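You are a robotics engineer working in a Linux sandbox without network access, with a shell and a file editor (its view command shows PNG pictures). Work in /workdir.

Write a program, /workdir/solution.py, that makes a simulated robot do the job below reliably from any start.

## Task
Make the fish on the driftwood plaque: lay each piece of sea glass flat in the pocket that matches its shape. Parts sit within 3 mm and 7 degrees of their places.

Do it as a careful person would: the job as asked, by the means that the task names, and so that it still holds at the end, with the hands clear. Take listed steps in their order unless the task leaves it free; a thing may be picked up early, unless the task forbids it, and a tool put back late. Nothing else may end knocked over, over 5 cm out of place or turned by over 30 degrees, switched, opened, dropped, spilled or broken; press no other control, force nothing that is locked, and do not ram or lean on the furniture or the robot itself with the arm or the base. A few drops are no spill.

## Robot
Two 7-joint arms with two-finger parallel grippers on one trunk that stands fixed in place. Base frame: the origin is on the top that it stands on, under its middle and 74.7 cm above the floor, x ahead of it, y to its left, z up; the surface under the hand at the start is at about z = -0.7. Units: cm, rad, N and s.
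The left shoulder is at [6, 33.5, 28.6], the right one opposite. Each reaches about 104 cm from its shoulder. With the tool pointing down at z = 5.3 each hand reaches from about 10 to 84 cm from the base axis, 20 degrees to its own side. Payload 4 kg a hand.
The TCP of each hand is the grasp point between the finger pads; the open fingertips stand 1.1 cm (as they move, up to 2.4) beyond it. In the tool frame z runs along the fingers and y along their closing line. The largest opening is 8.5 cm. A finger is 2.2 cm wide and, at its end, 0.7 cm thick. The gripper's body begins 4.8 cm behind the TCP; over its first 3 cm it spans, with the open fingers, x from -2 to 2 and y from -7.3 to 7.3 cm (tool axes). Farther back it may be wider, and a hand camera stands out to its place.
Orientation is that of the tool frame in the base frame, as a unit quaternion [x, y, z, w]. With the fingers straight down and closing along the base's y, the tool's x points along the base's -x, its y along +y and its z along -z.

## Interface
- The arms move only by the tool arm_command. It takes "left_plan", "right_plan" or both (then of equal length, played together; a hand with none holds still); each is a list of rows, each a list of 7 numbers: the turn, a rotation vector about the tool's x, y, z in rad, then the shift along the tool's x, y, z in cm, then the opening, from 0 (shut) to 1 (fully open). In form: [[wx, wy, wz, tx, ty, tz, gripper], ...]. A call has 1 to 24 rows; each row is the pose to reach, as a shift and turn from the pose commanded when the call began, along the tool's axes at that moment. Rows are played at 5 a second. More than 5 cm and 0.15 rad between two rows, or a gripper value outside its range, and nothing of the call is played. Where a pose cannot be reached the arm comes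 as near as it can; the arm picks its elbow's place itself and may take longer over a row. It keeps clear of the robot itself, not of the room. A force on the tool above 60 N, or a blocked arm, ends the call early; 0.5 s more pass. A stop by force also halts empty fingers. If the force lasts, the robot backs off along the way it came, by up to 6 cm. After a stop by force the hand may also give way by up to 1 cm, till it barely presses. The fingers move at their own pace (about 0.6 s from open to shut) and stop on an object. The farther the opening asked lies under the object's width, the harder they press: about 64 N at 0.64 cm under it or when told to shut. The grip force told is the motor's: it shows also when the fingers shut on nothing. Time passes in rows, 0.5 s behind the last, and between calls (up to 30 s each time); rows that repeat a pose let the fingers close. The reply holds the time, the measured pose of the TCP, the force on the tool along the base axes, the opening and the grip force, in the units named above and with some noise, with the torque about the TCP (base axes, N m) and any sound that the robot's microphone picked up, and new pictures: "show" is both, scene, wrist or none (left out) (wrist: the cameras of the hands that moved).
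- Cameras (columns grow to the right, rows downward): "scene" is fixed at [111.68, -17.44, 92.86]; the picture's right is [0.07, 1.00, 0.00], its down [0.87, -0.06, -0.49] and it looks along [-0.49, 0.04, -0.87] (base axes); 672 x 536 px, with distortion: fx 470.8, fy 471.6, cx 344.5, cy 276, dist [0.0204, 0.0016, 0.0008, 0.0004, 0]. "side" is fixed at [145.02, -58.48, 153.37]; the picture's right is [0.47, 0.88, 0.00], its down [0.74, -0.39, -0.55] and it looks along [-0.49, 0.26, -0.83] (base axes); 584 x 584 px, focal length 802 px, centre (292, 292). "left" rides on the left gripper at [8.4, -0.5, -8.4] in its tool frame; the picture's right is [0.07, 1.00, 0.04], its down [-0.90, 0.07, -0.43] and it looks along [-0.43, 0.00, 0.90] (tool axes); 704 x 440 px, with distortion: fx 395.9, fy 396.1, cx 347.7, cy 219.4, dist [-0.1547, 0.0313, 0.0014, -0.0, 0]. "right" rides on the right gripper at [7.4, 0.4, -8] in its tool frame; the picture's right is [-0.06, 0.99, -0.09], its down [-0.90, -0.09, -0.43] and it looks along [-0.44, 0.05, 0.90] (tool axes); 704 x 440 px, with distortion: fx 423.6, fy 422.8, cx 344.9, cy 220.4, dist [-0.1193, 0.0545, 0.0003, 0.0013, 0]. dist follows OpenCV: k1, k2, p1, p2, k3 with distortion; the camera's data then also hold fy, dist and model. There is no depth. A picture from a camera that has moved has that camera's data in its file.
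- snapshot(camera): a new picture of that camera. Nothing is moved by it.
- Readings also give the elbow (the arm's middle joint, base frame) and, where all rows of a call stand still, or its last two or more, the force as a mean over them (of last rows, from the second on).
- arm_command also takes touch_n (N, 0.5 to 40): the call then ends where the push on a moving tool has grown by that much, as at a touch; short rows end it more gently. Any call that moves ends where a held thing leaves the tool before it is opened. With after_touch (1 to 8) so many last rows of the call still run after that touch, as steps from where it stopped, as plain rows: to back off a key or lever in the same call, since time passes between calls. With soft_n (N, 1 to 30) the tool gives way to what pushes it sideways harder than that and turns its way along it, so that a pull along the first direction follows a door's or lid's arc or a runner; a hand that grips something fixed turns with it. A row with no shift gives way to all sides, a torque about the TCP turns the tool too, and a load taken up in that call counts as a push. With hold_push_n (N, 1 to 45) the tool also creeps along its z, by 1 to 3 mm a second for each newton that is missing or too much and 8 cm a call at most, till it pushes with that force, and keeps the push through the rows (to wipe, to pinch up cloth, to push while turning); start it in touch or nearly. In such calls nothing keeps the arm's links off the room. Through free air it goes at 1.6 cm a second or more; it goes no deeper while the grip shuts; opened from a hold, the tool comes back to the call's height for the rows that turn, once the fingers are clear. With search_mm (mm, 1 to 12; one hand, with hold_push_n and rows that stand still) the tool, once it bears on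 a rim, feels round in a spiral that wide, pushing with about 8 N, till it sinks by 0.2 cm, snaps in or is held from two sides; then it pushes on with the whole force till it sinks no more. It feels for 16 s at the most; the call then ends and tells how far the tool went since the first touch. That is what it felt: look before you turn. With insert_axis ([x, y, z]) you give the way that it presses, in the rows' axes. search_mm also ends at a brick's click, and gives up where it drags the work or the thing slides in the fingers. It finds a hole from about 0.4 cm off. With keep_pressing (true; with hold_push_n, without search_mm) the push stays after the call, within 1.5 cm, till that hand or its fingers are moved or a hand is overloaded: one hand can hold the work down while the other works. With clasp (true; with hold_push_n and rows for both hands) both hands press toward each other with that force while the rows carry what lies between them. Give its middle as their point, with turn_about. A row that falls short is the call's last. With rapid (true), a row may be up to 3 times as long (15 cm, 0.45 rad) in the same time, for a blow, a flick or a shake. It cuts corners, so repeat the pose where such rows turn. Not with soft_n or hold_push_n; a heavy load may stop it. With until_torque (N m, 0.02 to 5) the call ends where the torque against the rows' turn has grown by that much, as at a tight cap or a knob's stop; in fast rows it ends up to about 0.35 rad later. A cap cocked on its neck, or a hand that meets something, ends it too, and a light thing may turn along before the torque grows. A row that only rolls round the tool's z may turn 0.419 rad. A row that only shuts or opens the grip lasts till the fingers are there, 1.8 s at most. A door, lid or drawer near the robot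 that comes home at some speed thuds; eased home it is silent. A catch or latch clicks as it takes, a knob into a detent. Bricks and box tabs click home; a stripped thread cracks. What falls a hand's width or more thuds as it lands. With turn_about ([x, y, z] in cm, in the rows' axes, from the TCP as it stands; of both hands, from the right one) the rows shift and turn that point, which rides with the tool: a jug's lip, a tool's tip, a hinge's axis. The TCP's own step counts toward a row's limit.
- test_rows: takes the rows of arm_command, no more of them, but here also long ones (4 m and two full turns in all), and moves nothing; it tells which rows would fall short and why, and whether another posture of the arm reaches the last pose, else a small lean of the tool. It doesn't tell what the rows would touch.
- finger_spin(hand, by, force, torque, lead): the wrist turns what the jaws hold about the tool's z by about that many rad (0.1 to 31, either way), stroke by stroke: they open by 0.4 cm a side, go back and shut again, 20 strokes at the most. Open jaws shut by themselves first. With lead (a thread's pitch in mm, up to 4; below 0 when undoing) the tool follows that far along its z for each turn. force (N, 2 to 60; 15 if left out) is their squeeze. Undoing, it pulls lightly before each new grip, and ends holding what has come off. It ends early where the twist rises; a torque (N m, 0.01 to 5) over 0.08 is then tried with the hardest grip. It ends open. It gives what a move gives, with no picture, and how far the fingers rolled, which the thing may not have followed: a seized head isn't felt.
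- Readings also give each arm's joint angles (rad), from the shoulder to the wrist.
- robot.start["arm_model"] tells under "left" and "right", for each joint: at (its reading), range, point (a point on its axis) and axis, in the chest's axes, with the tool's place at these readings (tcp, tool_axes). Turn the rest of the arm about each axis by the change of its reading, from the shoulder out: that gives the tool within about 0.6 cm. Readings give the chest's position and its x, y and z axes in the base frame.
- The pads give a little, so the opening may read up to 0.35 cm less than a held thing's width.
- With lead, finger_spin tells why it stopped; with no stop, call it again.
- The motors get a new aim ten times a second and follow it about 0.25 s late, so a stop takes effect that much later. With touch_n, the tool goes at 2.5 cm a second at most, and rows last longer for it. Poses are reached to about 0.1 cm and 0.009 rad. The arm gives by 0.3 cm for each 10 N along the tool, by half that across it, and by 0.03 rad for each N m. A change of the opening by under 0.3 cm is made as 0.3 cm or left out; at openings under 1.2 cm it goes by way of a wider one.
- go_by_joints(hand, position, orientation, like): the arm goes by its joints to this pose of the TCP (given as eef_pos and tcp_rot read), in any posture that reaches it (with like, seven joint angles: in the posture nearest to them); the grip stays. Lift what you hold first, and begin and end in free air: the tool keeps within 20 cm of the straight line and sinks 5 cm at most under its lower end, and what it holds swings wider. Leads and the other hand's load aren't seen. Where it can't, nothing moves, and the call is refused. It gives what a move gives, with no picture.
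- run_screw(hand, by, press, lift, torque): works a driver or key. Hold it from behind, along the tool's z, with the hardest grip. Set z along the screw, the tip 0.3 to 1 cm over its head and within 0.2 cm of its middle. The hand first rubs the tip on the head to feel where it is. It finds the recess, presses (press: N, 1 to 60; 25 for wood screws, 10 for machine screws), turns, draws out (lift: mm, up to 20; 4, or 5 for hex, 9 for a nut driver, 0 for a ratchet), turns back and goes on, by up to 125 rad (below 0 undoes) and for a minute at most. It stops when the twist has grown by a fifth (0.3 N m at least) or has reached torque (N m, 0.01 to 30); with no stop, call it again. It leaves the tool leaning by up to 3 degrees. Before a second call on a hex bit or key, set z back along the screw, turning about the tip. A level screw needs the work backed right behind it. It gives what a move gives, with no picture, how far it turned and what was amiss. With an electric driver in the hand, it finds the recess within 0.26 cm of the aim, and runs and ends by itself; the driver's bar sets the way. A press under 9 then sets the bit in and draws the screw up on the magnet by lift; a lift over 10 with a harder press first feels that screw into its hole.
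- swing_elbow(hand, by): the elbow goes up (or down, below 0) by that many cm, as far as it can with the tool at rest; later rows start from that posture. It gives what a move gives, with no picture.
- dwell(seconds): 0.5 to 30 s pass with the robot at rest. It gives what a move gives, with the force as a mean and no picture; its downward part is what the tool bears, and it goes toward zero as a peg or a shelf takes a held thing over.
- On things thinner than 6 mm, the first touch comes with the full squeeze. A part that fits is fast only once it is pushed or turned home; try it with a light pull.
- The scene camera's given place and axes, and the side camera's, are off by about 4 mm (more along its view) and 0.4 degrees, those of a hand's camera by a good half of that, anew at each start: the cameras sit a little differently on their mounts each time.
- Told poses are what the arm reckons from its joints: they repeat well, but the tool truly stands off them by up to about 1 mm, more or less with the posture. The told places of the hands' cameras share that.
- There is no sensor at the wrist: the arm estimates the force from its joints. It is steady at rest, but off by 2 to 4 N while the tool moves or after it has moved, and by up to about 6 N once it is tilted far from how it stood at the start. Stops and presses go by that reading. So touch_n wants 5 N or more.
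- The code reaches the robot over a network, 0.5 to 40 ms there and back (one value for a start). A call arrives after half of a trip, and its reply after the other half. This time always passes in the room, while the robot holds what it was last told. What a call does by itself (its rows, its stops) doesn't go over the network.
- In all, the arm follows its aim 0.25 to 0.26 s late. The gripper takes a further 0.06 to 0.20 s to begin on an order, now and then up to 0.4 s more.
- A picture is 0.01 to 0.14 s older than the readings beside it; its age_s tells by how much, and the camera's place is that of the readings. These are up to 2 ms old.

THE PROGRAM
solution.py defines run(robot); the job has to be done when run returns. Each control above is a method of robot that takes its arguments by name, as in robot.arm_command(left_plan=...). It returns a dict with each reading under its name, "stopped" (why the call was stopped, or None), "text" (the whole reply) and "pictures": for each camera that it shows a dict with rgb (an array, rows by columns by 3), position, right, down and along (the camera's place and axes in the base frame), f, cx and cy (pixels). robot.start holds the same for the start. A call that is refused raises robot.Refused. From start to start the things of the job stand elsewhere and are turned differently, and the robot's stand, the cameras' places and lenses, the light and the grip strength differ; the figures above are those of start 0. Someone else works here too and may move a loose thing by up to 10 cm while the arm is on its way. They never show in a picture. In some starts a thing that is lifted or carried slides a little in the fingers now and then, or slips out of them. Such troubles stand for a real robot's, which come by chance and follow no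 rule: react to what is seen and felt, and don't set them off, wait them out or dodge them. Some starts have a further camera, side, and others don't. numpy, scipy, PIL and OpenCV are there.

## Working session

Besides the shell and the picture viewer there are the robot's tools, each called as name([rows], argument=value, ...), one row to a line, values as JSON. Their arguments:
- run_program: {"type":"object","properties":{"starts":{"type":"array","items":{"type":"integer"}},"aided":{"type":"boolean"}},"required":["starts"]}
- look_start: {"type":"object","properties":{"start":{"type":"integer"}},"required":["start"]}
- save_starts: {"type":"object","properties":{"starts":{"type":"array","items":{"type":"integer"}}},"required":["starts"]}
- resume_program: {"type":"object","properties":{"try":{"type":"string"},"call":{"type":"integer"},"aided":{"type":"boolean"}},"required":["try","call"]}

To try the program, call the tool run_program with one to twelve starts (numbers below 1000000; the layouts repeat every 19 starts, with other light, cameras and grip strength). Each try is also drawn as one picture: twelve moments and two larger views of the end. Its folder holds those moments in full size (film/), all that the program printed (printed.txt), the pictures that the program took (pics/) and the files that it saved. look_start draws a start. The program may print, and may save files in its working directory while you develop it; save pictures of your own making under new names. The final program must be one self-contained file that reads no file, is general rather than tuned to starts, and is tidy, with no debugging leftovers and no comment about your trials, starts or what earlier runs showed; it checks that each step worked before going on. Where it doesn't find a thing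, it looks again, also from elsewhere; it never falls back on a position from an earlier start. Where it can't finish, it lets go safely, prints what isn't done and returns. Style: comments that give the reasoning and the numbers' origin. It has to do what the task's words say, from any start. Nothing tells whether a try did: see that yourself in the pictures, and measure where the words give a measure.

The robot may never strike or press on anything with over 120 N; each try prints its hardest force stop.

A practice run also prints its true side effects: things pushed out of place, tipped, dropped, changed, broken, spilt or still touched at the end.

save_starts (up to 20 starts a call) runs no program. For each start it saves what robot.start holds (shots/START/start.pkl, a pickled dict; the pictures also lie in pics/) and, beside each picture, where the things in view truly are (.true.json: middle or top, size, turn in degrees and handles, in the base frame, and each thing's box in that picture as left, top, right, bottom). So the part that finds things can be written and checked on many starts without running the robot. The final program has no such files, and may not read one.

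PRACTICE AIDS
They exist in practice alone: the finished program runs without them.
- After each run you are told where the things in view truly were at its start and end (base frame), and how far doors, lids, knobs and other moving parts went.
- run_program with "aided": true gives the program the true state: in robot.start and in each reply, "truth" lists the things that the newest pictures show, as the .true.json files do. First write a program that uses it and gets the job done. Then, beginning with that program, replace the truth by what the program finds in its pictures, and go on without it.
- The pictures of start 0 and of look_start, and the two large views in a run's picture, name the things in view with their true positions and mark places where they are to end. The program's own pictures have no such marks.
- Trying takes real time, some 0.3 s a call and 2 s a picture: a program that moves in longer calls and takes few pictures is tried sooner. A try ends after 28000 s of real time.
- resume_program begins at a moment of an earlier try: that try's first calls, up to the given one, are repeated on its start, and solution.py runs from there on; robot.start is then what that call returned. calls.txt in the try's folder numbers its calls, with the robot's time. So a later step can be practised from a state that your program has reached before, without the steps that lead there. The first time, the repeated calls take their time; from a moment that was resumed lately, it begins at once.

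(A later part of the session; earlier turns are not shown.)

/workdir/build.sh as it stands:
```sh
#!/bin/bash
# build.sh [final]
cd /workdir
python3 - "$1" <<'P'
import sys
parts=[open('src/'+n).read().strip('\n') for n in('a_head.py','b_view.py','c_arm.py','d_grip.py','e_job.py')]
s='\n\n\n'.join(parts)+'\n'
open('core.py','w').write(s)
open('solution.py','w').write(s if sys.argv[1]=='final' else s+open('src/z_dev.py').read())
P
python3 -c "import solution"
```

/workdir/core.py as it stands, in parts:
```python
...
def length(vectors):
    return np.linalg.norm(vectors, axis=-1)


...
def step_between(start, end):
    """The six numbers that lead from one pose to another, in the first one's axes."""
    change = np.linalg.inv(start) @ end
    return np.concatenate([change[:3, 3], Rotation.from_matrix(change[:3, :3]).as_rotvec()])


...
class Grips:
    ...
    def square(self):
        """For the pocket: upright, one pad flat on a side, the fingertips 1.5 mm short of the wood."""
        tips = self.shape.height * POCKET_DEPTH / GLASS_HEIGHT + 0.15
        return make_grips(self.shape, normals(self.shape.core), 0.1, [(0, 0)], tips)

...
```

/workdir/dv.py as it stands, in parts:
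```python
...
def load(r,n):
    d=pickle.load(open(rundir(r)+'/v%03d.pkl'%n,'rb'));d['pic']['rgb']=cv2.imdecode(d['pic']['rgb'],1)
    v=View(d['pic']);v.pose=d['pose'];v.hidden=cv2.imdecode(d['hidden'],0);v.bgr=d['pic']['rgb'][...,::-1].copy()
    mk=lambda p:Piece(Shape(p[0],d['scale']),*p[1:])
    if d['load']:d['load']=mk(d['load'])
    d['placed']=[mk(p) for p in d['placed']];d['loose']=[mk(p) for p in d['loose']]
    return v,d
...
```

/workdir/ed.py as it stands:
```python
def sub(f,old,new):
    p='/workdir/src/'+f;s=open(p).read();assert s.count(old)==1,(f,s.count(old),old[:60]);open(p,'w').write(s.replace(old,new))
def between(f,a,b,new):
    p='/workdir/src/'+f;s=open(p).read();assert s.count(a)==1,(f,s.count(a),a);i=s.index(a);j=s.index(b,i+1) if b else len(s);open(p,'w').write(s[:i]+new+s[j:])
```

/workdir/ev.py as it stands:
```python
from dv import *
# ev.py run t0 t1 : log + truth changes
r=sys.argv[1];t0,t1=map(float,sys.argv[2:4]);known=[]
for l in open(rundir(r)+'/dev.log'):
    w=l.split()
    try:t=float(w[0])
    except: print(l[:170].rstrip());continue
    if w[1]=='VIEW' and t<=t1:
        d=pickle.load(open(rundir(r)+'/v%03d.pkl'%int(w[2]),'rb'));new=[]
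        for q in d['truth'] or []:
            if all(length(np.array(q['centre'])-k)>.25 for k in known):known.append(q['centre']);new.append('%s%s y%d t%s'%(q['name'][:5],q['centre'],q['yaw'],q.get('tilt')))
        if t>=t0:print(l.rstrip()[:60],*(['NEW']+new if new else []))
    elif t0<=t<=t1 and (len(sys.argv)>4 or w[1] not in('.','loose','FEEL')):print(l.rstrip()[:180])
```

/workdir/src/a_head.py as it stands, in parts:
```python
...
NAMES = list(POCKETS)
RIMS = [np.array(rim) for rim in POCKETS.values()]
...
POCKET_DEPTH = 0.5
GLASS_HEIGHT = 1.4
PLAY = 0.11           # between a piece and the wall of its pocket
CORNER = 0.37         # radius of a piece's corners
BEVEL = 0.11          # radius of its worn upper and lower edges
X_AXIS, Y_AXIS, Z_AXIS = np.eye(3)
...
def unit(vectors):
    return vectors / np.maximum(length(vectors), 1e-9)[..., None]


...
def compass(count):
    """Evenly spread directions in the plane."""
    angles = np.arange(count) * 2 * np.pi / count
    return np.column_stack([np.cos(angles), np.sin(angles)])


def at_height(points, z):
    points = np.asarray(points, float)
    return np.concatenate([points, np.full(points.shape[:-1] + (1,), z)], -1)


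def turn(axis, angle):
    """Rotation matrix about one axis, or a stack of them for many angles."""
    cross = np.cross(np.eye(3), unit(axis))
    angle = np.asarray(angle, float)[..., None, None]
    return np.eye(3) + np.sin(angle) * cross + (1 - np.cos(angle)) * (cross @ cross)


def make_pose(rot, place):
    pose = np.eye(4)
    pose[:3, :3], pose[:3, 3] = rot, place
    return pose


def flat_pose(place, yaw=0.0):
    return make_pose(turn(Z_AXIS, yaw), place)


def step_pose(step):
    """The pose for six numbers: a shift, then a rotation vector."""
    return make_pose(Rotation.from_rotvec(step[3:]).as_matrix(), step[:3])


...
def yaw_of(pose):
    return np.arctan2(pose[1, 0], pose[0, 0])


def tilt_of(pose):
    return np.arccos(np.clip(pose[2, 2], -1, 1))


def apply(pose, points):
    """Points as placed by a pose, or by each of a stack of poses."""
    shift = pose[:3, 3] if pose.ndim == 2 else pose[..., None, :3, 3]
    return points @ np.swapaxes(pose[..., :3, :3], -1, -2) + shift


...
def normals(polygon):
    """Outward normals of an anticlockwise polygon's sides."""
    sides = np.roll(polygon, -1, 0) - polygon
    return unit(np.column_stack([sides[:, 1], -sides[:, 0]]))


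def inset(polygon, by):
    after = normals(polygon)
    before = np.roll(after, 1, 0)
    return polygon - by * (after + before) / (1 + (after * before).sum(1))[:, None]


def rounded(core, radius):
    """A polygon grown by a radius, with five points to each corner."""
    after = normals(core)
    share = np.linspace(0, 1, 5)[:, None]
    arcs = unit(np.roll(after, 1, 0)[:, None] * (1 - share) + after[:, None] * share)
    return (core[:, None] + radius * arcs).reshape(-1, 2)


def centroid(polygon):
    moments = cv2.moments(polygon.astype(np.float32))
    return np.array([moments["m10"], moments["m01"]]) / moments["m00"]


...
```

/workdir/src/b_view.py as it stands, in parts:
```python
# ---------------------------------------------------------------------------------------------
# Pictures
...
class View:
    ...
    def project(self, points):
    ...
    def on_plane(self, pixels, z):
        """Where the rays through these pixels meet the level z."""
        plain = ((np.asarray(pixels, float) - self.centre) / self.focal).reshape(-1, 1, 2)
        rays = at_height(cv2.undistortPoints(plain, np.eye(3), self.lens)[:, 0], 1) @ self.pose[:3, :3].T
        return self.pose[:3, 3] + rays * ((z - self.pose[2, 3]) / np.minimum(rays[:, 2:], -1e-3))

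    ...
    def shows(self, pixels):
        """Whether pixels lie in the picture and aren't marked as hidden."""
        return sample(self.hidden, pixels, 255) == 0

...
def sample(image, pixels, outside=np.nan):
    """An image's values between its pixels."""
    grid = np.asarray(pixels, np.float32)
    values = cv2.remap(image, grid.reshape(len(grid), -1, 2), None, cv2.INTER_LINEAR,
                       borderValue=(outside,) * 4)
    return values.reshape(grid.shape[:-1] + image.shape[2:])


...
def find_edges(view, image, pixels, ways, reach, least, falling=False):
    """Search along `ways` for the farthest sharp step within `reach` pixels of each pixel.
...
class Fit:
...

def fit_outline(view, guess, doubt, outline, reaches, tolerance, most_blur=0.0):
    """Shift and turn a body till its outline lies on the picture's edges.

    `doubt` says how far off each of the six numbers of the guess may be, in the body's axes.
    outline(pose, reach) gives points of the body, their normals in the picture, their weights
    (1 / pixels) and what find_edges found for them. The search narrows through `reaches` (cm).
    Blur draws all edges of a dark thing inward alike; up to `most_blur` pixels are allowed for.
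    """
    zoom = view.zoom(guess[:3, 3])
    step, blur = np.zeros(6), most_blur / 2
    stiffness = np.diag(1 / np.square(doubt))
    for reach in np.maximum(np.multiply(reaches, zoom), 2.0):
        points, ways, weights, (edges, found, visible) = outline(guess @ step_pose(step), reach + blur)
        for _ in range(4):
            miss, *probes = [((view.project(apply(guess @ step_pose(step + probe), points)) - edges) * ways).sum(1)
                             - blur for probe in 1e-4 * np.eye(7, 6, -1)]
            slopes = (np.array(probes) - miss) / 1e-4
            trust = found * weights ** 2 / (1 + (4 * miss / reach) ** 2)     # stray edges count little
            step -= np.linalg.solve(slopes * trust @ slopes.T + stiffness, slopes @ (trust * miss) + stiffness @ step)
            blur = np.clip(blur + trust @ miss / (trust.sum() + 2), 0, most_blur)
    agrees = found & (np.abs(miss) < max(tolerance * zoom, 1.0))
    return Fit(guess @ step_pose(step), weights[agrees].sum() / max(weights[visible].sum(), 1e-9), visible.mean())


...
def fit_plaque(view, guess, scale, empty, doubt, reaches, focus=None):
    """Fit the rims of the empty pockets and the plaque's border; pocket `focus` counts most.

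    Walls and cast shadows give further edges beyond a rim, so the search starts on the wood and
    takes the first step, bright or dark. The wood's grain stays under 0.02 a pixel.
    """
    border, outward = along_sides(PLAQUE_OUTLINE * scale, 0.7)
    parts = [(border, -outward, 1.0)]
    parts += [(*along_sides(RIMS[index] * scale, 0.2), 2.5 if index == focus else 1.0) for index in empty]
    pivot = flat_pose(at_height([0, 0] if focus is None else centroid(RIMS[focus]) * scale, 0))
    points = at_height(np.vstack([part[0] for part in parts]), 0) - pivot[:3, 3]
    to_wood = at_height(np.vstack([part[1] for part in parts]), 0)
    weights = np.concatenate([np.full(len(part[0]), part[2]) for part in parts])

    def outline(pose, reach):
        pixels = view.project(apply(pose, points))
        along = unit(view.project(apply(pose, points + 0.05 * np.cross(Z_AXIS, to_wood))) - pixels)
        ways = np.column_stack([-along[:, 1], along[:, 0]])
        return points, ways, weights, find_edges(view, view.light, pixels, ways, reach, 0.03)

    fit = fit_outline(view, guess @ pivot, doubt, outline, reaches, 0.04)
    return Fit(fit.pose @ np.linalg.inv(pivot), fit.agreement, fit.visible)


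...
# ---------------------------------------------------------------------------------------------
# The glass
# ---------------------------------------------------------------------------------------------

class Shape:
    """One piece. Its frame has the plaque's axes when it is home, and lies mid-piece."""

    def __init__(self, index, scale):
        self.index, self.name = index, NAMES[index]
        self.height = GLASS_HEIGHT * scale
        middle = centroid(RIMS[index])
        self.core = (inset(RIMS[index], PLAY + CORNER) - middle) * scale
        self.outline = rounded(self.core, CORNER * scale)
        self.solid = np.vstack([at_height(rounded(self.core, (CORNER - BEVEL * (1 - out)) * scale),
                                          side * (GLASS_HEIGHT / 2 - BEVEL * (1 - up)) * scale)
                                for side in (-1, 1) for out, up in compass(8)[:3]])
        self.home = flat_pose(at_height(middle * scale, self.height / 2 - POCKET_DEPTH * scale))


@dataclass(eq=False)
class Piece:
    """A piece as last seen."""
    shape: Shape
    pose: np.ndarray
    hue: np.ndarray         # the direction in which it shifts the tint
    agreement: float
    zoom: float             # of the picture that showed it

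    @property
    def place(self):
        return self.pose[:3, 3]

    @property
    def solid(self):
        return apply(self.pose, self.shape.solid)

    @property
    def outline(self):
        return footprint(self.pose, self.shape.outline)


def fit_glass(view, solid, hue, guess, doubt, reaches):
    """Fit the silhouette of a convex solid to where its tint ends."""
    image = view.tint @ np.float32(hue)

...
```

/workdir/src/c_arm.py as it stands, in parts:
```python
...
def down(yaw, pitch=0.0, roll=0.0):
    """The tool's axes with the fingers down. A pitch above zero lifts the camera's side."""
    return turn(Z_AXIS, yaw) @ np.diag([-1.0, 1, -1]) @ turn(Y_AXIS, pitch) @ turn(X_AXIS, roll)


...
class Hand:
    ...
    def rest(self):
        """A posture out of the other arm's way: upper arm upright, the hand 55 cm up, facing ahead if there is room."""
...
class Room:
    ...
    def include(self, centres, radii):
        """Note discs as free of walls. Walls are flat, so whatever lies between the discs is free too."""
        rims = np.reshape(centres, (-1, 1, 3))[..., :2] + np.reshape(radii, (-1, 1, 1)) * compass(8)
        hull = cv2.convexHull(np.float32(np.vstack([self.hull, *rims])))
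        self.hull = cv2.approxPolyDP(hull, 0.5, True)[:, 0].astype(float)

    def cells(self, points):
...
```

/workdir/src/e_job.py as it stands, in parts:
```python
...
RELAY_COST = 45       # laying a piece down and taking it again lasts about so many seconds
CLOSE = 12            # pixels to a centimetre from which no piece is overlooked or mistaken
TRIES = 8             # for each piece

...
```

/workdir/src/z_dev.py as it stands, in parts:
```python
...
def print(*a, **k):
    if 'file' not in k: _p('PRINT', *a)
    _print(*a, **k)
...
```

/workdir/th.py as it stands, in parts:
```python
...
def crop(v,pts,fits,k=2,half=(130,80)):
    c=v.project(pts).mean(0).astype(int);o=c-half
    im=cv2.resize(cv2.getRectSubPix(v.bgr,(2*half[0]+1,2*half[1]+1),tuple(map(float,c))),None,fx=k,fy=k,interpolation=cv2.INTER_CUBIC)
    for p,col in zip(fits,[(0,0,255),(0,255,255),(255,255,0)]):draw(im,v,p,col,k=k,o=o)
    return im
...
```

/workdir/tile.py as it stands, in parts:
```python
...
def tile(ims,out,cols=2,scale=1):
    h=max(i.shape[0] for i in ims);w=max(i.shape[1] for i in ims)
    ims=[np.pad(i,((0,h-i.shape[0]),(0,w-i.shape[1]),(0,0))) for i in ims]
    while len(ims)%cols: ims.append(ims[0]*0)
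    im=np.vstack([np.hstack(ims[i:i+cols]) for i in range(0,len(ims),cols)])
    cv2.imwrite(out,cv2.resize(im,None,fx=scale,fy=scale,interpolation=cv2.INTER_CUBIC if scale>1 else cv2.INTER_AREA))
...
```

run_program(starts=[11,12,13,14], aided=true)

```text
start 11: the program ran to its end; ended at 490 s after 202 calls; force stops 0; side effects: none; picture: runs/010_start11/film.png
truly, at the start (base frame, cm): sea glass piece middle [31.8, 16.3, 0.0], turned 48.0 degrees; sea glass piece middle [29.7, -28.1, 0.0], turned 94.0 degrees; sea glass piece middle [53.2, 4.4, 0.0], turned -7.0 degrees; sea glass piece middle [53.6, -3.6, 0.0], turned 10.0 degrees; sea glass piece middle [50.5, -29.9, 0.0], turned 87.0 degrees; sea glass piece middle [15.1, -11.7, 0.0], turned 121.0 degrees; sea glass piece middle [26.6, -48.8, 0.0], turned 64.0 degrees; sea glass piece middle [15.5, -19.2, 0.0], turned 113.0 degrees; sea glass piece middle [38.3, 30.1, 0.0], turned -66.0 degrees; sea glass piece middle [16.3, -29.7, 0.0], turned -26.0 degrees; pottery shard middle [33.6, -43.7, -0.3], turned -107.0 degrees; mug middle [60.5, -54.7, 3.7], turned -122.0 degrees; driftwood plaque middle [34.3, -5.6, 0.3], turned -106.0 degrees; pottery shard middle [46.3, 23.7, -0.3], turned -71.0 degrees
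truly, at the end (base frame, cm): sea glass piece middle [33.2, 5.9, 2.1], turned -57.0 degrees; sea glass piece middle [40.1, 8.0, 2.1], turned -79.0 degrees; sea glass piece middle [40.9, 1.1, 2.1], turned -76.0 degrees; sea glass piece middle [34.3, -5.8, 1.6], turned -105.0 degrees; sea glass piece middle [46.0, -17.7, 0.0], turned -118.0 degrees; sea glass piece middle [34.2, -15.9, 1.6], turned -106.0 degrees; sea glass piece middle [23.6, -11.8, 2.1], turned -87.0 degrees; sea glass piece middle [40.2, -5.7, 1.6], turned -105.0 degrees; sea glass piece middle [29.7, -1.2, 1.6], turned -106.0 degrees; sea glass piece middle [46.6, 6.1, 2.1], turned -150.0 degrees
empty [0, 1, 2, 4, 6, 9]
sim 490 s, real 333 s, cpu 24 s

start 12: the program ran to its end; ended at 565 s after 226 calls; force stops 0; side effects: none; picture: runs/010_start12/film.png
truly, at the start (base frame, cm): sea glass piece middle [28.7, 17.2, 0.7], turned 102.0 degrees; sea glass piece middle [18.0, -49.0, 0.7], turned -97.0 degrees; sea glass piece middle [22.1, 11.3, 0.7], turned 118.0 degrees; sea glass piece middle [50.3, -12.2, 0.7], turned 34.0 degrees; sea glass piece middle [20.4, 22.9, 0.7], turned 134.0 degrees; sea glass piece middle [37.8, 14.9, 0.7], turned -121.0 degrees; sea glass piece middle [18.3, -24.1, 0.7], turned -162.0 degrees; sea glass piece middle [9.8, 21.0, 0.7], turned 166.0 degrees; sea glass piece middle [47.8, -23.7, 0.7], turned 33.0 degrees; sea glass piece middle [32.2, -31.5, 0.7], turned 151.0 degrees; plant saucer middle [54.7, 36.3, 1.5], turned -61.0 degrees; pottery shard middle [34.1, 27.1, 0.4], turned -64.0 degrees; driftwood plaque middle [30.9, -8.7, 1.0], turned -83.0 degrees; pottery shard middle [48.6, -46.3, 0.3], turned 19.0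 degrees; mug middle [64.9, -44.2, 4.9], turned -69.0 degrees
truly, at the end (base frame, cm): sea glass piece middle [29.8, 2.0, 2.1], turned -83.0 degrees; sea glass piece middle [28.8, -1.4, 2.8], turned -109.0 degrees; sea glass piece middle [34.5, -7.1, 3.0], turned -101.0 degrees; sea glass piece middle [31.0, -8.9, 2.1], turned -83.0 degrees; sea glass piece middle [38.2, -16.2, 2.6], turned -30.0 degrees; sea glass piece middle [31.1, -19.7, 2.6], turned -56.0 degrees; sea glass piece middle [23.6, -17.0, 2.6], turned 117.0 degrees; sea glass piece middle [46.8, 2.4, 0.7], turned -99.0 degrees; sea glass piece middle [25.2, -6.5, 2.1], turned -83.0 degrees; sea glass piece middle [34.9, 3.1, 2.1], turned -82.0 degrees
the fingers didn't close on the lower tail fin as planned
empty [1, 2, 4, 5, 6, 7]
sim 565 s, real 372 s, cpu 29 s

start 13: the program ran to its end; ended at 522 s after 215 calls; force stops 0; side effects: none; picture: runs/010_start13/film.png
truly, at the start (base frame, cm): sea glass piece middle [33.9, 56.1, 0.6], turned -146.0 degrees; sea glass piece middle [47.7, -25.6, 0.6], turned -83.0 degrees; sea glass piece middle [58.2, 18.8, 0.6], turned 93.0 degrees; sea glass piece middle [31.0, -25.9, 0.6], turned -57.0 degrees; sea glass piece middle [39.7, 28.0, 0.6], turned 158.0 degrees; sea glass piece middle [13.0, 23.0, 0.6], turned -142.0 degrees; sea glass piece middle [19.9, -17.3, 0.6], turned -144.0 degrees; sea glass piece middle [12.7, -21.3, 0.6], turned 128.0 degrees; sea glass piece middle [49.1, 28.8, 0.6], turned 131.0 degrees; sea glass piece middle [18.0, -1.2, 0.6], turned 23.0 degrees; driftwood plaque middle [35.2, 8.1, 0.9], turned -103.0 degrees; pottery shard middle [58.3, 40.2, 0.2], turned 128.0 degrees
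truly, at the end (base frame, cm): sea glass piece middle [37.8, 18.8, 2.1], turned -104.0 degrees; sea glass piece middle [36.8, 14.4, 2.1], turned -102.0 degrees; sea glass piece middle [35.9, 11.1, 2.1], turned -104.0 degrees; sea glass piece middle [42.6, 8.6, 2.6], turned -135.0 degrees; sea glass piece middle [34.9, 4.6, 2.6], turned -85.0 degrees; sea glass piece middle [26.3, -11.1, 0.6], turned -116.0 degrees; sea glass piece middle [30.4, -0.7, 2.1], turned -103.0 degrees; sea glass piece middle [39.9, -0.3, 2.6], turned -73.0 degrees; sea glass piece middle [30.6, 13.4, 2.6], turned -119.0 degrees; sea glass piece middle [43.8, 26.3, 0.6], turned 10.0 degrees
the front slice has shifted in the fingers
empty [3, 4, 5, 7, 8, 9]
sim 522 s, real 355 s, cpu 25 s

start 14: the program ran to its end; ended at 548 s after 245 calls; force stops 0; side effects: none; picture: runs/010_start14/film.png
truly, at the start (base frame, cm): sea glass piece middle [38.0, 18.0, 0.5], turned 137.0 degrees; sea glass piece middle [9.5, -11.0, 0.5], turned -109.0 degrees; sea glass piece middle [52.3, 17.6, 0.5], turned -128.0 degrees; sea glass piece middle [52.3, -6.2, 0.5], turned 125.0 degrees; sea glass piece middle [38.3, 25.8, 0.5], turned -33.0 degrees; sea glass piece middle [41.9, -46.0, 0.5], turned -59.0 degrees; sea glass piece middle [4.0, -15.1, 0.5], turned -173.0 degrees; sea glass piece middle [22.4, -28.4, 0.5], turned 62.0 degrees; sea glass piece middle [3.2, -23.2, 0.5], turned -151.0 degrees; sea glass piece middle [7.3, 9.3, 0.5], turned -87.0 degrees; pottery shard middle [45.2, 26.0, 0.1], turned -68.0 degrees; driftwood plaque middle [35.4, -5.6, 0.8], turned -103.0 degrees; pottery shard middle [42.2, -38.2, 0.1], turned 89.0 degrees; plant saucer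 middle [72.4, 37.0, 1.2], turned -107.0 degrees
truly, at the end (base frame, cm): sea glass piece middle [38.2, 5.6, 2.0], turned -105.0 degrees; sea glass piece middle [37.2, 1.1, 2.0], turned -104.0 degrees; sea glass piece middle [36.4, -2.3, 2.0], turned -103.0 degrees; sea glass piece middle [42.3, 6.0, 2.5], turned -151.0 degrees; sea glass piece middle [34.5, -10.2, 2.0], turned -103.0 degrees; sea glass piece middle [37.2, -14.8, 2.5], turned -108.0 degrees; sea glass piece middle [25.7, -14.6, 2.5], turned -11.0 degrees; sea glass piece middle [34.5, -4.5, 2.5], turned -54.0 degrees; sea glass piece middle [31.2, -7.9, 2.5], turned -129.0 degrees; sea glass piece middle [53.3, -0.6, 0.5], turned -149.0 degrees
the front slice doesn't sink into its pocket
empty [3, 5, 6, 7, 8, 9]
sim 548 s, real 383 s, cpu 31 s
```

```bash
cd /workdir && cat > td.py <<'E'
from th import *
def drops(run=10):
    out=[]
    for dd in sorted(glob.glob('runs/%03d_*'%run)):
        r='%d:%s'%(run,dd.split('start')[1])
        for l in open(dd+'/dev.log'):
            w=l.split()
            if len(w)>1 and w[1]=='DROP':out.append((r,int(w[2]),int(w[3]),np.array(w[4:6],float),np.array(w[6:9],float),float(w[9])))
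    return out
def truth_of(r,n,at):
    T=[t for k in range(4) for t in load(r,n+k)[1]['truth'] if 'glass' in t['name']];d=load(r,n)[1]
    T=[t for t in T if abs(t['centre'][2]-d['plaque'][2,3]-.2)>.2]
    return min(T,key=lambda t:length(t['centre'][:2]-at[:2]))
if __name__=='__main__':
  ims=[]
  for r,i,n,hue,at,yaw in drops():
    t=truth_of(r,n,at);v,d=load(r,n+1);h=t['centre'][2]-d['plaque'][2,3]
    print(r,i,n,t['centre'][:2]-at[:2],'h %.1f'%h,t['tilt'],round(t['yaw']-np.degrees(yaw)),end=' | ')
    if h>0:
        P=np.array([t['centre']]);a=crop(v,P,[],.95,(85,85));tt=v.tint@np.float32(hue)
        v.bgr=np.dstack([np.uint8(np.clip(tt*400+100,0,255))]*3);ims.append(np.hstack([a,crop(v,P,[],.95,(85,85))]))
  tile(ims,'v/a.png',4)
E
python3 td.py
```

```text
10:11 2 18 [-0.09  -0.146] h 0.8 0 2 | 10:11 0 31 [ 0.118 -0.432] h 0.8 0 8 | 10:11 1 40 [ 0.608 -0.13 ] h 0.8 0 6 | 10:11 4 45 [ 4.706 -0.781] h -1.3 180 -28 | 10:11 6 50 [0.654 0.142] h 0.8 0 -16 | 10:11 9 58 [0.157 0.463] h 0.8 0 -3 | 10:12 5 21 [-0.02  -1.084] h 0.5 0 -13 | 10:12 2 34 [-0.025  0.6  ] h 0.9 20 -26 | 10:12 4 43 [-0.002 -0.059] h 0.5 0 13 | 10:12 7 48 [ 8.046 -1.384] h -1.4 0 72 | 10:12 1 55 [-0.133 -0.504] h 0.7 31 17 | 10:12 6 63 [-0.506 -3.338] h 0.5 180 246 | 10:13 3 18 [0.144 0.119] h 0.6 0 -1 | 10:13 4 35 [-0.19  -0.213] h 0.6 0 0 | 10:13 7 44 [0.121 0.228] h 0.6 0 -1 | 10:13 8 49 [-2.743  0.946] h 0.6 180 -29 | 10:13 9 54 [1.439 3.509] h -1.4 180 115 | 10:13 5 61 [-1.083 -4.132] h -1.4 0 21 | 10:14 6 23 [ 0.234 -1.236] h 0.8 0 7 | 10:14 7 36 [-1.251 -1.794] h 0.8 11 7 | 10:14 3 45 [ 1.648 -0.148] h 0.8 0 -37 | 10:14 5 50 [ 0.109 -0.185] h 0.8 0 4 | 10:14 9 57 [ 6.297 -0.494] h -1.2 180 -24 | 10:14 8 64 [0.085 0.655] h 0.8 0 5 | 
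```

View /workdir/v/a.png

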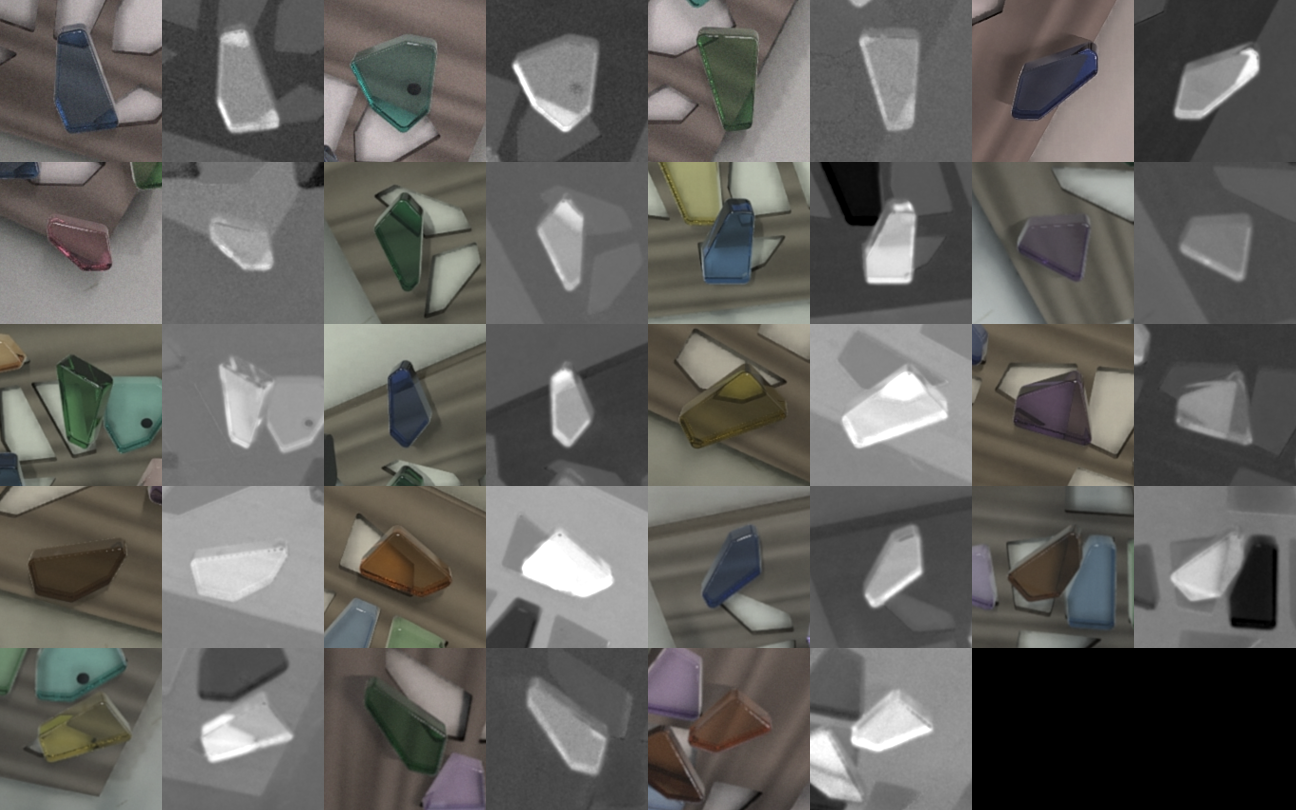

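```bash
cd /workdir && cp -r src src_v1 && python3 - <<'E'
from ed import *
between('b_view.py','def fit_outline(','# ------','''def fit_outline(views, guess, doubt, outline, reaches, tolerance, most_blur=0.0):
    """Shift and turn a body till its outline lies on the pictures' edges.

    `doubt` says how far off each of the six numbers of the guess may be, in the body's axes.
    outline(view, pose, reach) gives points of the body, their normals in the picture, their weights
    (1 / pixels) and what find_edges found for them. The search narrows through `reaches` (cm).
    Blur draws all edges of a dark thing inward alike; up to `most_blur` pixels are allowed for.
    """
    zoom = views[0].zoom(guess[:3, 3])
    step, blur = np.zeros(6), most_blur / 2
    stiffness = np.diag(1 / np.square(doubt))
    for reach in np.maximum(np.multiply(reaches, zoom), 2.0):
        points, *rest = zip(*[outline(view, guess @ step_pose(step), reach + blur) for view in views])
        ways, weights, edges, found, visible = map(np.concatenate, rest)
        for _ in range(4):
            poses = guess @ [step_pose(step + probe) for probe in 1e-4 * np.eye(7, 6, -1)]
            pixels = np.hstack([view.project(apply(poses, seen)) for view, seen in zip(views, points)])
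            miss, *probes = ((pixels - edges) * ways).sum(2) - blur
            slopes = (probes - miss) / 1e-4
            trust = found * weights ** 2 / (1 + (4 * miss / reach) ** 2)     # stray edges count little
            step -= np.linalg.solve(slopes * trust @ slopes.T + stiffness, slopes @ (trust * miss) + stiffness @ step)
            blur = np.clip(blur + trust @ miss / (trust.sum() + 2), 0, most_blur)
    agrees = found & (np.abs(miss) < max(tolerance * zoom, 1.0))
    return Fit(guess @ step_pose(step), weights[agrees].sum() / max(weights[visible].sum(), 1e-9), visible.mean())


''')
sub('b_view.py','''    def outline(pose, reach):
        pixels = view.project(apply(pose, points))''','''    def outline(_, pose, reach):
        pixels = view.project(apply(pose, points))''')
sub('b_view.py','weights, find_edges(view, view.light','weights, *find_edges(view, view.light')
sub('b_view.py','fit_outline(view, guess @ pivot','fit_outline([view], guess @ pivot')
between('b_view.py','class Shape:',None,'''class Shape:
    """One piece. Its frame has the plaque's axes when it is home, and lies mid-piece."""

    def __init__(self, index, scale):
        self.index, self.name = index, NAMES[index]
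        self.height = GLASS_HEIGHT * scale
        middle = centroid(RIMS[index])
        self.core = (inset(RIMS[index], PLAY + CORNER) - middle) * scale
        self.outline = rounded(self.core, CORNER * scale)
        self.solid = np.vstack([at_height(rounded(self.core, (CORNER - BEVEL * (1 - out)) * scale),
                                          side * (GLASS_HEIGHT / 2 - BEVEL * (1 - up)) * scale)
                                for side in (-1, 1) for out, up in compass(8)[:3]])
        self.home = flat_pose(at_height(middle * scale, self.height / 2 - POCKET_DEPTH * scale))
        # Its poses at rest on the level 0: face up, on each side that has its middle over it, face down.
        self.rests = [self.resting(X_AXIS, Z_AXIS)]
        for start, end, normal in zip(self.core, np.roll(self.core, -1, 0), normals(self.core)):
            if start @ (end - start) < 0 < end @ (end - start):
                self.rests.append(self.resting(Z_AXIS, at_height(-normal, 0)))
        self.rests.append(self.resting(X_AXIS, -Z_AXIS))

    def resting(self, level, up):
        return make_pose([level, np.cross(up, level), up], -(self.solid @ up).min() * Z_AXIS)


@dataclass(eq=False)
class Piece:
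    """A piece as last seen."""
    shape: Shape
    pose: np.ndarray
    hue: np.ndarray         # the direction in which it shifts the tint
    agreement: float
    zoom: float             # of the picture that showed it

    @property
    def place(self):
        return self.pose[:3, 3]

    @property
    def solid(self):
        return apply(self.pose, self.shape.solid)

    @property
    def outline(self):
        return plan_hull(self.solid, 0.03)


def fit_glass(views, solid, hue, guess, doubt, reaches):
    """Fit the silhouette of a convex solid to where its tint ends."""
    images = {view: view.tint @ np.float32(hue) for view in views}

    def outline(view, pose, reach):
        corners = view.project(apply(pose, solid))
        hull = cv2.convexHull(np.float32(corners), returnPoints=False)[:, 0]
        ends = np.roll(hull, -1)
        way = np.append(0, np.cumsum(length(corners[ends] - corners[hull])))
        side, share = np.divmod(np.interp(np.arange(120) / 120 * way[-1], way, np.arange(len(way))), 1)
        side = np.minimum(side.astype(int), len(hull) - 1)
        points = solid[hull[side]] * (1 - share[:, None]) + solid[ends[side]] * share[:, None]
        ways = normals(corners[hull])[side]
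        # A side seen at under 15 degrees mirrors the table, so its lower edge is three times less sure.
        rays = points - apply(np.linalg.inv(pose), view.pose[:3, 3])
        slant = np.abs(unit(np.cross(rays, solid[ends[side]] - solid[hull[side]]))[:, 2])
        edges = find_edges(view, images[view], view.project(apply(pose, points)), ways, reach, 0.008, falling=True)
        return points, ways, np.interp(slant + (points[:, 2] > 0), [0.22, 0.34], [0.25, 0.75]), *edges

    return fit_outline(views, guess, doubt, outline, reaches, 0.07, 1.5)


def refit(piece, views, doubt):
    """A piece with its pose fitted to some views. The doubt is in the base's axes."""
    pivot = flat_pose(piece.place)
    fit = fit_glass(views, piece.solid - piece.place, piece.hue, pivot, doubt, [0.35] * len(views) + [0.15, 0.12])
    return replace(piece, pose=fit.pose @ np.linalg.inv(pivot) @ piece.pose,
                   agreement=fit.agreement * min(1.0, fit.visible + 0.1), zoom=views[0].zoom(piece.place))


@dataclass(eq=False)
class Blob:
    """A tinted patch, with its outline at each of several thresholds."""
    view: View
    hue: np.ndarray
    middle: np.ndarray
    outlines: list

    def place(self, z):
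        return self.view.on_plane(self.middle, z)[0]

    def off(self, point):
        """By how many cm the line of sight to the patch misses a point."""
        return length(self.view.project(point) - self.middle) / self.view.zoom(point)

    def compare(self, solids):
        """For each solid: the shift (pixels) that lays its silhouette on the patch, and the misfit left (cm).

        Convex figures are compared quickly by how far they extend in each direction.
        """
        ways = compass(24)
        spans = np.array([(outline @ ways.T).max(0) for outline in self.outlines])
        miss = spans[:, None] - np.vstack([(self.view.project(some) @ ways.T).max(1) for some in np.array_split(solids, 9)])
        shift = miss @ ways * 2 / len(ways)
        misfit = (miss - shift @ ways.T).std(2) + 0.5 * np.abs(miss.mean(2))
        return shift[misfit.argmin(0), np.arange(len(solids))], misfit.min(0) / self.view.zoom(solids[0, 0])


def tinted_blobs(view, z):
    """Convex patches, of a piece's size at the level z, whose tint ends sharply all round.

    The table's own tint drifts with light and shade by as much as pale glass differs from it, so
    all thresholds are tried along twelve hues.
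    """
    found = []
    for number, hue in enumerate(np.float32(compass(12))):
        image = cv2.GaussianBlur(view.tint @ hue, (0, 0), 0.8)
        for level in np.arange(np.percentile(image[::4, ::4], 30) + 0.02, image.max(), 0.025)[:20]:
            for contour in cv2.findContours(np.uint8(image > level), cv2.RETR_LIST, cv2.CHAIN_APPROX_NONE)[0]:
                if not 20 < len(contour) < 900:
                    continue
                hull = cv2.convexHull(contour)[:, 0]
                area = cv2.contourArea(contour)
                if area < max(30, 0.85 * cv2.contourArea(hull)):
                    continue
                middle = centroid(hull)
                # The pieces show 6 to 21 square cm, less at a slant or when partly hidden.
                if not 3 < area / view.zoom(view.on_plane(middle, z)[0]) ** 2 < 32:
                    continue
                out = 3 * unit(contour[:, 0] - middle)
                contrast = np.percentile(np.nan_to_num(sample(image, contour[:, 0] - out)
                                                       - sample(image, contour[:, 0] + out)), 30)
                if contrast > 0.035 and view.shows(middle[None])[0]:
                    found.append((contrast, number, middle, hull))
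    blobs = []
    while found:
        _, number, middle, hull = max(found, key=lambda patch: patch[0])
        same = [length(patch[2] - middle) < 0.5 * np.sqrt(cv2.contourArea(hull)) for patch in found]
        outlines = [patch[3] for patch in itertools.compress(found, same) if patch[1] == number]
        blobs.append(Blob(view, compass(12)[number], middle, outlines))
        found = [patch for patch, taken in zip(found, same) if not taken]
    return blobs


def explain(blobs, views, options, doubt):
    """The piece that best explains one thing's blobs. `options` gives the poses to try for each shape."""
    first, guesses = blobs[0], []
    for shape, poses in options.items():
        shifts, misfits = zip(*[blob.compare(apply(poses, shape.solid)) for blob in blobs])
        # Some pieces are almost symmetric; where the picture leaves it open, face up is the likelier.
        misfit = np.mean(misfits, 0) + 0.015 * (poses[:, 2, 2] < 0.5)
        for _ in range(2 + len(views)):
            best = misfit.argmin()
            rot, place = poses[best, :3, :3], poses[best, :3, 3]
            place = first.view.on_plane(first.view.project(place) + shifts[0][best] / len(blobs), place[2])[0]
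            guesses.append((misfit[best], Piece(shape, make_pose(rot, place), first.hue, 0, 0)))
            misfit[(poses[:, :3, :3] * rot).sum((1, 2)) > 1 + 2 * np.cos(0.5)] = np.inf     # all within 0.5 rad
    guesses = sorted(guesses, key=lambda guess: guess[0])[:2 + 3 * len(views)]
    fits = [(misfit, refit(piece, views, doubt)) for misfit, piece in guesses]
    return max(fits, key=lambda fit: fit[1].agreement - fit[0])[1]


def recognise(blob, shapes, ground):
    """The piece that rests on the level `ground` where a blob is. From afar it is taken to lie face up."""
    close = blob.view.zoom(blob.place(ground)) > CLOSE
    options = {}
    for shape in shapes:
        rests = shape.rests if close else shape.rests[:1]
        options[shape] = np.vstack([make_pose(turn(Z_AXIS, np.radians(np.arange(0, 360, 4))) @ rest[:3, :3],
                                              blob.place(ground + rest[2, 3])) for rest in rests])
    return explain([blob], [blob.view], options, LYING)


def triangulate(blobs, levels):
    """Group the blobs of several views that show one thing, at one of the levels. Yields its place and blobs."""
    blobs = list(blobs)
    views = {blob.view for blob in blobs}

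    def nearest(point):
        closest = [min((blob for blob in blobs if blob.view is view), key=lambda blob: blob.off(point), default=None)
                   for view in views]
        return [blob for blob in blobs if blob in closest and blob.off(point) < 1]

    while blobs:
        place = max(map(blobs[0].place, levels), key=lambda point: sum(1 - blob.off(point) for blob in nearest(point)))
        group = nearest(place)
        blobs = [blob for blob in blobs[1:] if blob not in group]
        if len(group) > 1:
            yield place, group


def locate(place, blobs, views, shapes):
    """The piece at a place, however it lies. No attitude is over 15 degrees from one of 4000 random ones."""
    poses = make_pose(Rotation.random(4000, 0).as_matrix(), place)
    return explain(blobs, views, dict.fromkeys(shapes, poses), ANYHOW)
''')
sub('b_view.py','''# The glass
# ---------------------------------------------------------------------------------------------
''','''# The glass
# ---------------------------------------------------------------------------------------------

CLOSE = 12            # pixels to a centimetre from which no piece is overlooked or mistaken
LYING = [0.5, 0.5, 0.01, 0.002, 0.002, 0.2]       # doubt of a piece's pose on a known level
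ANYHOW = [0.5, 0.5, 0.5, 0.2, 0.2, 0.2]           # and where it may lean on something

''')
sub('e_job.py','CLOSE = 12            # pixels to a centimetre from which no piece is overlooked or mistaken\n','')
sub('a_head.py','''    pose = np.eye(4)
    pose[:3, :3], pose[:3, 3] = rot, place
''','''    """One pose, or a stack of them for a stack of rotations."""
    pose = np.tile(np.eye(4), np.shape(rot)[:-2] + (1, 1))
    pose[..., :3, :3], pose[..., :3, 3] = rot, place
''')
sub('a_head.py','def centroid(','''def plan_hull(points, tolerance):
    """The anticlockwise polygon around points, seen from above."""
    hull = cv2.convexHull(np.float32(points[:, :2]))
    return cv2.approxPolyDP(hull, tolerance, True)[:, 0].astype(float)


def centroid(''')
sub('c_arm.py','''        hull = cv2.convexHull(np.float32(np.vstack([self.hull, *rims])))
        self.hull = cv2.approxPolyDP(hull, 0.5, True)[:, 0].astype(float)
''','''        self.hull = plan_hull(np.vstack([self.hull, *rims]), 0.5)
''')
E
./build.sh; cat > tl.py <<'E'
from td import *
import time
for r,i,n,hue,at,yaw in drops()[int(sys.argv[1])::2]:
    t=truth_of(r,n,at);V=[load(r,n+k)[0] for k in(1,2,3)];d=load(r,n+1)[1];top=d['plaque'][2,3];t0=time.time()
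    S=[Shape(k,d['scale']) for k in range(10) if k not in[p.shape.index for p in d['placed']]]
    G=list(triangulate([b for v in V for b in tinted_blobs(v,top)],top+np.arange(-1.5,2.6,.25)))
    pl,g=min(G,key=lambda g:length(g[0]-t['centre']))
    p=locate(pl,g,V,S);sh=p.shape;c=apply(p.pose,at_height((sh.outline.max(0)+sh.outline.min(0))/2,0))
    print(r,i,'->',sh.index,len(g),'%.2f'%p.agreement,(c-t['centre']).round(2),'tilt %.0f/%d'%(np.degrees(tilt_of(p.pose)),t['tilt']),'yaw %.0f'%((np.degrees(yaw_of(p.pose))-t['yaw']+180)%360-180),'t%.1f'%(time.time()-t0))
E
export OMP_NUM_THREADS=1; python3 tl.py 0 > o0 2>&1 & python3 tl.py 1; wait; cat o0
```

```text
10:11 0 -> 0 3 0.93 [-0.11 -0.03 -0.17] tilt 2/0 yaw 0 t1.7
10:11 4 -> 4 3 0.95 [-0.07  0.04  0.01] tilt 178/180 yaw 1 t1.4
10:11 9 -> 9 3 0.73 [-0.08 -0.07 -0.19] tilt 4/0 yaw -0 t1.5
10:12 2 -> 2 3 0.86 [ 0.08  0.02 -0.04] tilt 21/20 yaw 1 t1.6
10:12 7 -> 7 3 0.97 [-0.1  -0.07  0.05] tilt 3/0 yaw 0 t1.5
10:12 6 -> 6 3 0.91 [ 0.03  0.02 -0.1 ] tilt 177/180 yaw 0 t1.3
10:13 4 -> 4 3 0.69 [ 0.07 -0.09  0.12] tilt 3/0 yaw -1 t1.6
10:13 8 -> 8 3 0.81 [0.14 0.01 0.1 ] tilt 176/180 yaw -1 t1.5
10:13 5 -> 5 3 0.94 [ 0.01 -0.12 -0.09] tilt 0/0 yaw -0 t1.4
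10:14 7 -> 7 3 0.59 [0.13 0.   0.06] tilt 13/11 yaw -3 t1.7
10:14 5 -> 5 3 0.90 [ 0.08 -0.06 -0.08] tilt 0/0 yaw 0 t1.5
10:14 8 -> 8 3 0.82 [ 0.07 -0.07 -0.09] tilt 3/0 yaw 1 t1.5
10:11 2 -> 2 3 0.86 [-0.07 -0.06 -0.07] tilt 3/0 yaw 0 t2.4
10:11 1 -> 1 3 0.88 [-0.11  0.02 -0.16] tilt 0/0 yaw 1 t1.7
10:11 6 -> 6 3 0.98 [-0.03 -0.03 -0.08] tilt 1/0 yaw 1 t1.4
10:12 5 -> 5 3 0.84 [ 0.07  0.06 -0.1 ] tilt 0/0 yaw 0 t2.1
10:12 4 -> 4 3 0.94 [-0.09 -0.07  0.08] tilt 3/0 yaw 0 t1.4
10:12 1 -> 1 2 0.86 [ 0.06  0.03 -0.04] tilt 33/31 yaw -1 t1.0
10:13 3 -> 3 3 0.87 [ 0.15 -0.02  0.04] tilt 6/0 yaw 1 t2.1
10:13 7 -> 7 3 0.78 [ 0.11 -0.09  0.11] tilt 1/0 yaw -0 t1.5
10:13 9 -> 9 3 0.98 [ 0.12 -0.01  0.06] tilt 178/180 yaw -0 t1.4
10:14 6 -> 6 3 0.98 [ 0.06 -0.02 -0.11] tilt 1/0 yaw -0 t2.0
10:14 3 -> 3 3 0.64 [ 0.03 -0.03 -0.03] tilt 4/0 yaw -0 t1.4
10:14 9 -> 9 3 0.94 [ 0.05 -0.03 -0.09] tilt 178/180 yaw -1 t1.2
```

```bash
cd /workdir && cat > tl2.py <<'E'
from td import *
def white(r,hand):
    for n in views(r,'look_at<calib'):
        v,d=load(r,n)
        if d['hand']==hand:break
    return np.median(sample(v.tint,v.project(apply(d['plaque'],at_height([centroid(q)*d['scale'] for q in RIMS],-.3)))),0)
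def depth(v,pt,hue,w): return np.median((sample(v.tint,v.project(pt+at_height(.5*compass(8),0)))-w)@hue)
if __name__=='__main__':
  F=[];T=[];H=[]
  for r,i,n,hue,at,yaw in drops():
    V=[load(r,n+k)[0] for k in(1,2,3)];d=load(r,n+1)[1];top=d['plaque'][2,3];w=white(r,d['hand'])
    tr=[t for k in range(4) for t in load(r,n+k)[1]['truth'] if 'glass' in t['name']]
    S=[Shape(k,d['scale']) for k in range(10) if k not in[p.shape.index for p in d['placed']]]
    for pl,g in triangulate([b for v in V for b in tinted_blobs(v,top)],top+np.arange(-1.5,2.6,.25)):
        if length(pl[:2]-at[:2])>9:continue
        dep=np.median([depth(b.view,b.place(top),b.hue,w) for b in g])
        if min(length(t['centre']-pl) for t in tr)>1.2:F.append((dep,locate(pl,g,V,S).agreement if len(F)%3==0 or dep>.04 else np.nan))
        else:T.append(dep)
    for p in d['placed']:
        p=replace(p,pose=d['plaque']@p.shape.home)
        if length(p.place[:2]-at[:2])<7:q=refit(p,V,ANYHOW);H.append([q.agreement,*step_between(p.pose,q.pose),np.degrees(tilt_of(q.pose)),q.solid[:,2].max()-p.solid[:,2].max()])
  F=np.array(F);print('false',len(F),np.nanpercentile(F,[50,90,100],0).T,F[F[:,0]>.04].T,'true depth',np.sort(T)[:6]);H=np.array(H);print(len(H),H.mean(0),H.std(0),H.min(0),H.max(0),sep='\n')
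E
cat > tb.py <<'E'
from tl2 import *
R=['8:1','8:2','8:6']+['9:%d'%s for s in(0,3,4,5,7,8,9,10)]
A=[];D=[];E=[]
for r in R:
    for n in views(r,'approach'):
        v,d=load(r,n);S=[Shape(i,d['scale']) for i in range(10)];z=d['ground']+.7
        b=min(tinted_blobs(v,z),key=lambda b:length(b.place(z)[:2]-d['tool'][:2,3]))
        p=recognise(b,S,d['ground']);s=p.shape;s.rests=s.rests[-1:];q=recognise(b,[s],d['ground']);A.append((p.agreement,p.agreement-q.agreement))
        if tilt_of(p.pose)>.1 or p.agreement-q.agreement<.15:print(r,n,p.shape.index,tilt_of(p.pose).round(1),p.agreement.round(2),q.agreement.round(2))
    W={h:white(r,h) for h in('left','right')}
    for n in views(r,'find_pocket'):
        v,d=load(r,n);v2,d2=load(r,n+1);L=d['load'];pt=(d['plaque']@L.shape.home)[:3,3]
        if d2['who']=='lay_in':D.append(depth(v2,pt+[0,0,.4],L.hue,W[d['hand']]));E.append(depth(v,pt-[0,0,.5],L.hue,W[d['hand']]))
print(np.percentile(A,[0,2,10,50],0).T,np.sort(D)[:8],np.sort(E)[-8:])
E
export OMP_NUM_THREADS=1; python3 tl2.py > o0 2>&1 & python3 tb.py; wait; cat o0
```

```text
[[0.717 0.847 0.916 0.989]
 [0.177 0.187 0.226 0.372]] [0.088 0.093 0.095 0.096 0.1   0.1   0.1   0.101] [0.011 0.012 0.015 0.017 0.02  0.021 0.036 0.089]
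false 18 [[0.005 0.093 0.261]
 [0.617 0.685 0.733]] [[0.261 0.24 ]
 [0.296 0.505]] true depth [0.055 0.086 0.087 0.093 0.093 0.097]
14
[ 0.831  0.013  0.023 -0.052  0.012 -0.012  0.001  2.514  0.021]
[0.069 0.058 0.064 0.116 0.021 0.046 0.008 1.718 0.119]
[ 0.7   -0.153 -0.129 -0.249 -0.025 -0.107 -0.009  0.806 -0.225]
[0.956 0.126 0.101 0.081 0.053 0.056 0.02  6.229 0.204]
```

```bash
cd /workdir && python3 ev.py 9:7 112 142 all | grep -E 'feel_to|fit_|VIEW|FEEL' | cut -c1-130; grep mounts runs/009_start7/dev.log | cut -c1-200;  python3 ev.py 9:3 256 286 all | grep -E 'feel_to' | cut -c1-100
```

```text
 114.5   . arm l feel_to<take [32.22, -24.08, 2.74] F [-0.5, 0.7, 1.2] gap 3.35 0.0 q3 0.00
 114.5 FEEL take False rest [-0.013  0.019 -0.02 ]
 118.2 VIEW 21 lay_in NEW sea g[32.4, -23.9, 4.7] y-31 t0
 118.2 fit_glass measure_load<lay_in v21 agree 0.98 vis 1.00 [-0.027 -0.018  0.002  0.    -0.     0.026]
 124.7 VIEW 22 find_pocket<lay_in NEW sea g[40.4, 15.6, 4.6] y-91 t3
 124.7 fit_plaque v22 agree 0.99 vis 0.45 [ 0.055 -0.056  0.009 -0.003  0.001 -0.001]
 124.7 fit_glass measure_load<find_pocket<lay_in v22 agree 0.89 vis 1.00 [-0.044 -0.01  -0.003 -0.     0.001 -0.04 ]
 128.2   . arm l feel_to<sink<lay_in [42.02, 11.59, 4.39] F [-0.5, 1.4, 1.4] gap 2.3 33.8 q3 -0.00 stopped in row 6 (left hand): t
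 128.2 FEEL sink<lay_in True rest [-0.019 -0.026  0.516]
 130.8   . arm l feel_to<sink<lay_in [42.04, 11.66, 4.37] F [-1.0, -0.8, 3.0] gap 2.3 34.1 q3 -0.01 stopped in row 6 (left hand): 
 130.8 FEEL sink<lay_in True rest [-0.015 -0.053  0.495]
 133.7 VIEW 23 find_pocket<lay_in
 133.7 fit_plaque v23 agree 0.98 vis 0.46 [-0.025 -0.011  0.003 -0.003  0.001 -0.   ]
 133.7 fit_glass measure_load<find_pocket<lay_in v23 agree 0.92 vis 1.00 [-0.043 -0.011 -0.003 -0.     0.001 -0.018]
 137.3   . arm l feel_to<sink<lay_in [42.0, 11.66, 4.37] F [-0.4, 0.0, 2.0] gap 2.3 34.7 q3 -0.01 stopped in row 7 (left hand): th
 137.3 FEEL sink<lay_in True rest [ 0.007 -0.01   0.497]
 139.9   . arm l feel_to<sink<lay_in [42.13, 11.62, 4.37] F [0.3, 0.4, 2.9] gap 2.3 33.6 q3 -0.01 stopped in row 6 (left hand): th
 139.9 FEEL sink<lay_in True rest [-0.028 -0.023  0.497]
  58.2 mounts [ 0.062 -0.055  0.25  -0.006 -0.002 -0.001] [ 0.056  0.036  0.118  0.     0.001 -0.004] (37.12 0.56 1.62 -89.5) scale 0.9355 [0.039 0.054 0.029 0.054 0.02  0.05 ]
 261.0   . arm r feel_to<sink<lay_in [44.81, 6.72, 4.66] F [0.9, 0.6, 0.7] gap 2.67 29.0 q3 0.00 sto
 264.1   . arm r feel_to<sink<lay_in [44.89, 6.6, 4.64] F [0.5, 0.3, 0.6] gap 2.67 28.5 q3 -0.00 sto
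 270.8   . arm r feel_to<sink<lay_in [44.84, 6.71, 4.65] F [0.8, -0.3, 1.0] gap 2.67 29.3 q3 -0.02 s
 273.1   . arm r feel_to<sink<lay_in [44.91, 6.67, 5.0] F [0.4, -0.4, 0.3] gap 2.67 28.5 q3 -0.02 st
 275.6   . arm r feel_to<sink<lay_in [44.84, 6.84, 4.94] F [0.5, -0.4, -0.6] gap 2.67 29.2 q3 -0.03 
 278.9   . arm r feel_to<sink<lay_in [44.9, 6.62, 4.64] F [1.8, 0.0, -0.5] gap 2.67 29.2 q3 -0.03 st
 282.0   . arm r feel_to<sink<lay_in [44.8, 6.65, 4.63] F [0.6, 0.3, 0.2] gap 2.67 29.4 q3 -0.03 sto
 284.9   . arm r feel_to<sink<lay_in [44.86, 6.7, 4.65] F [0.3, -0.4, 1.0] gap 2.67 29.0 q3 -0.04 st
```

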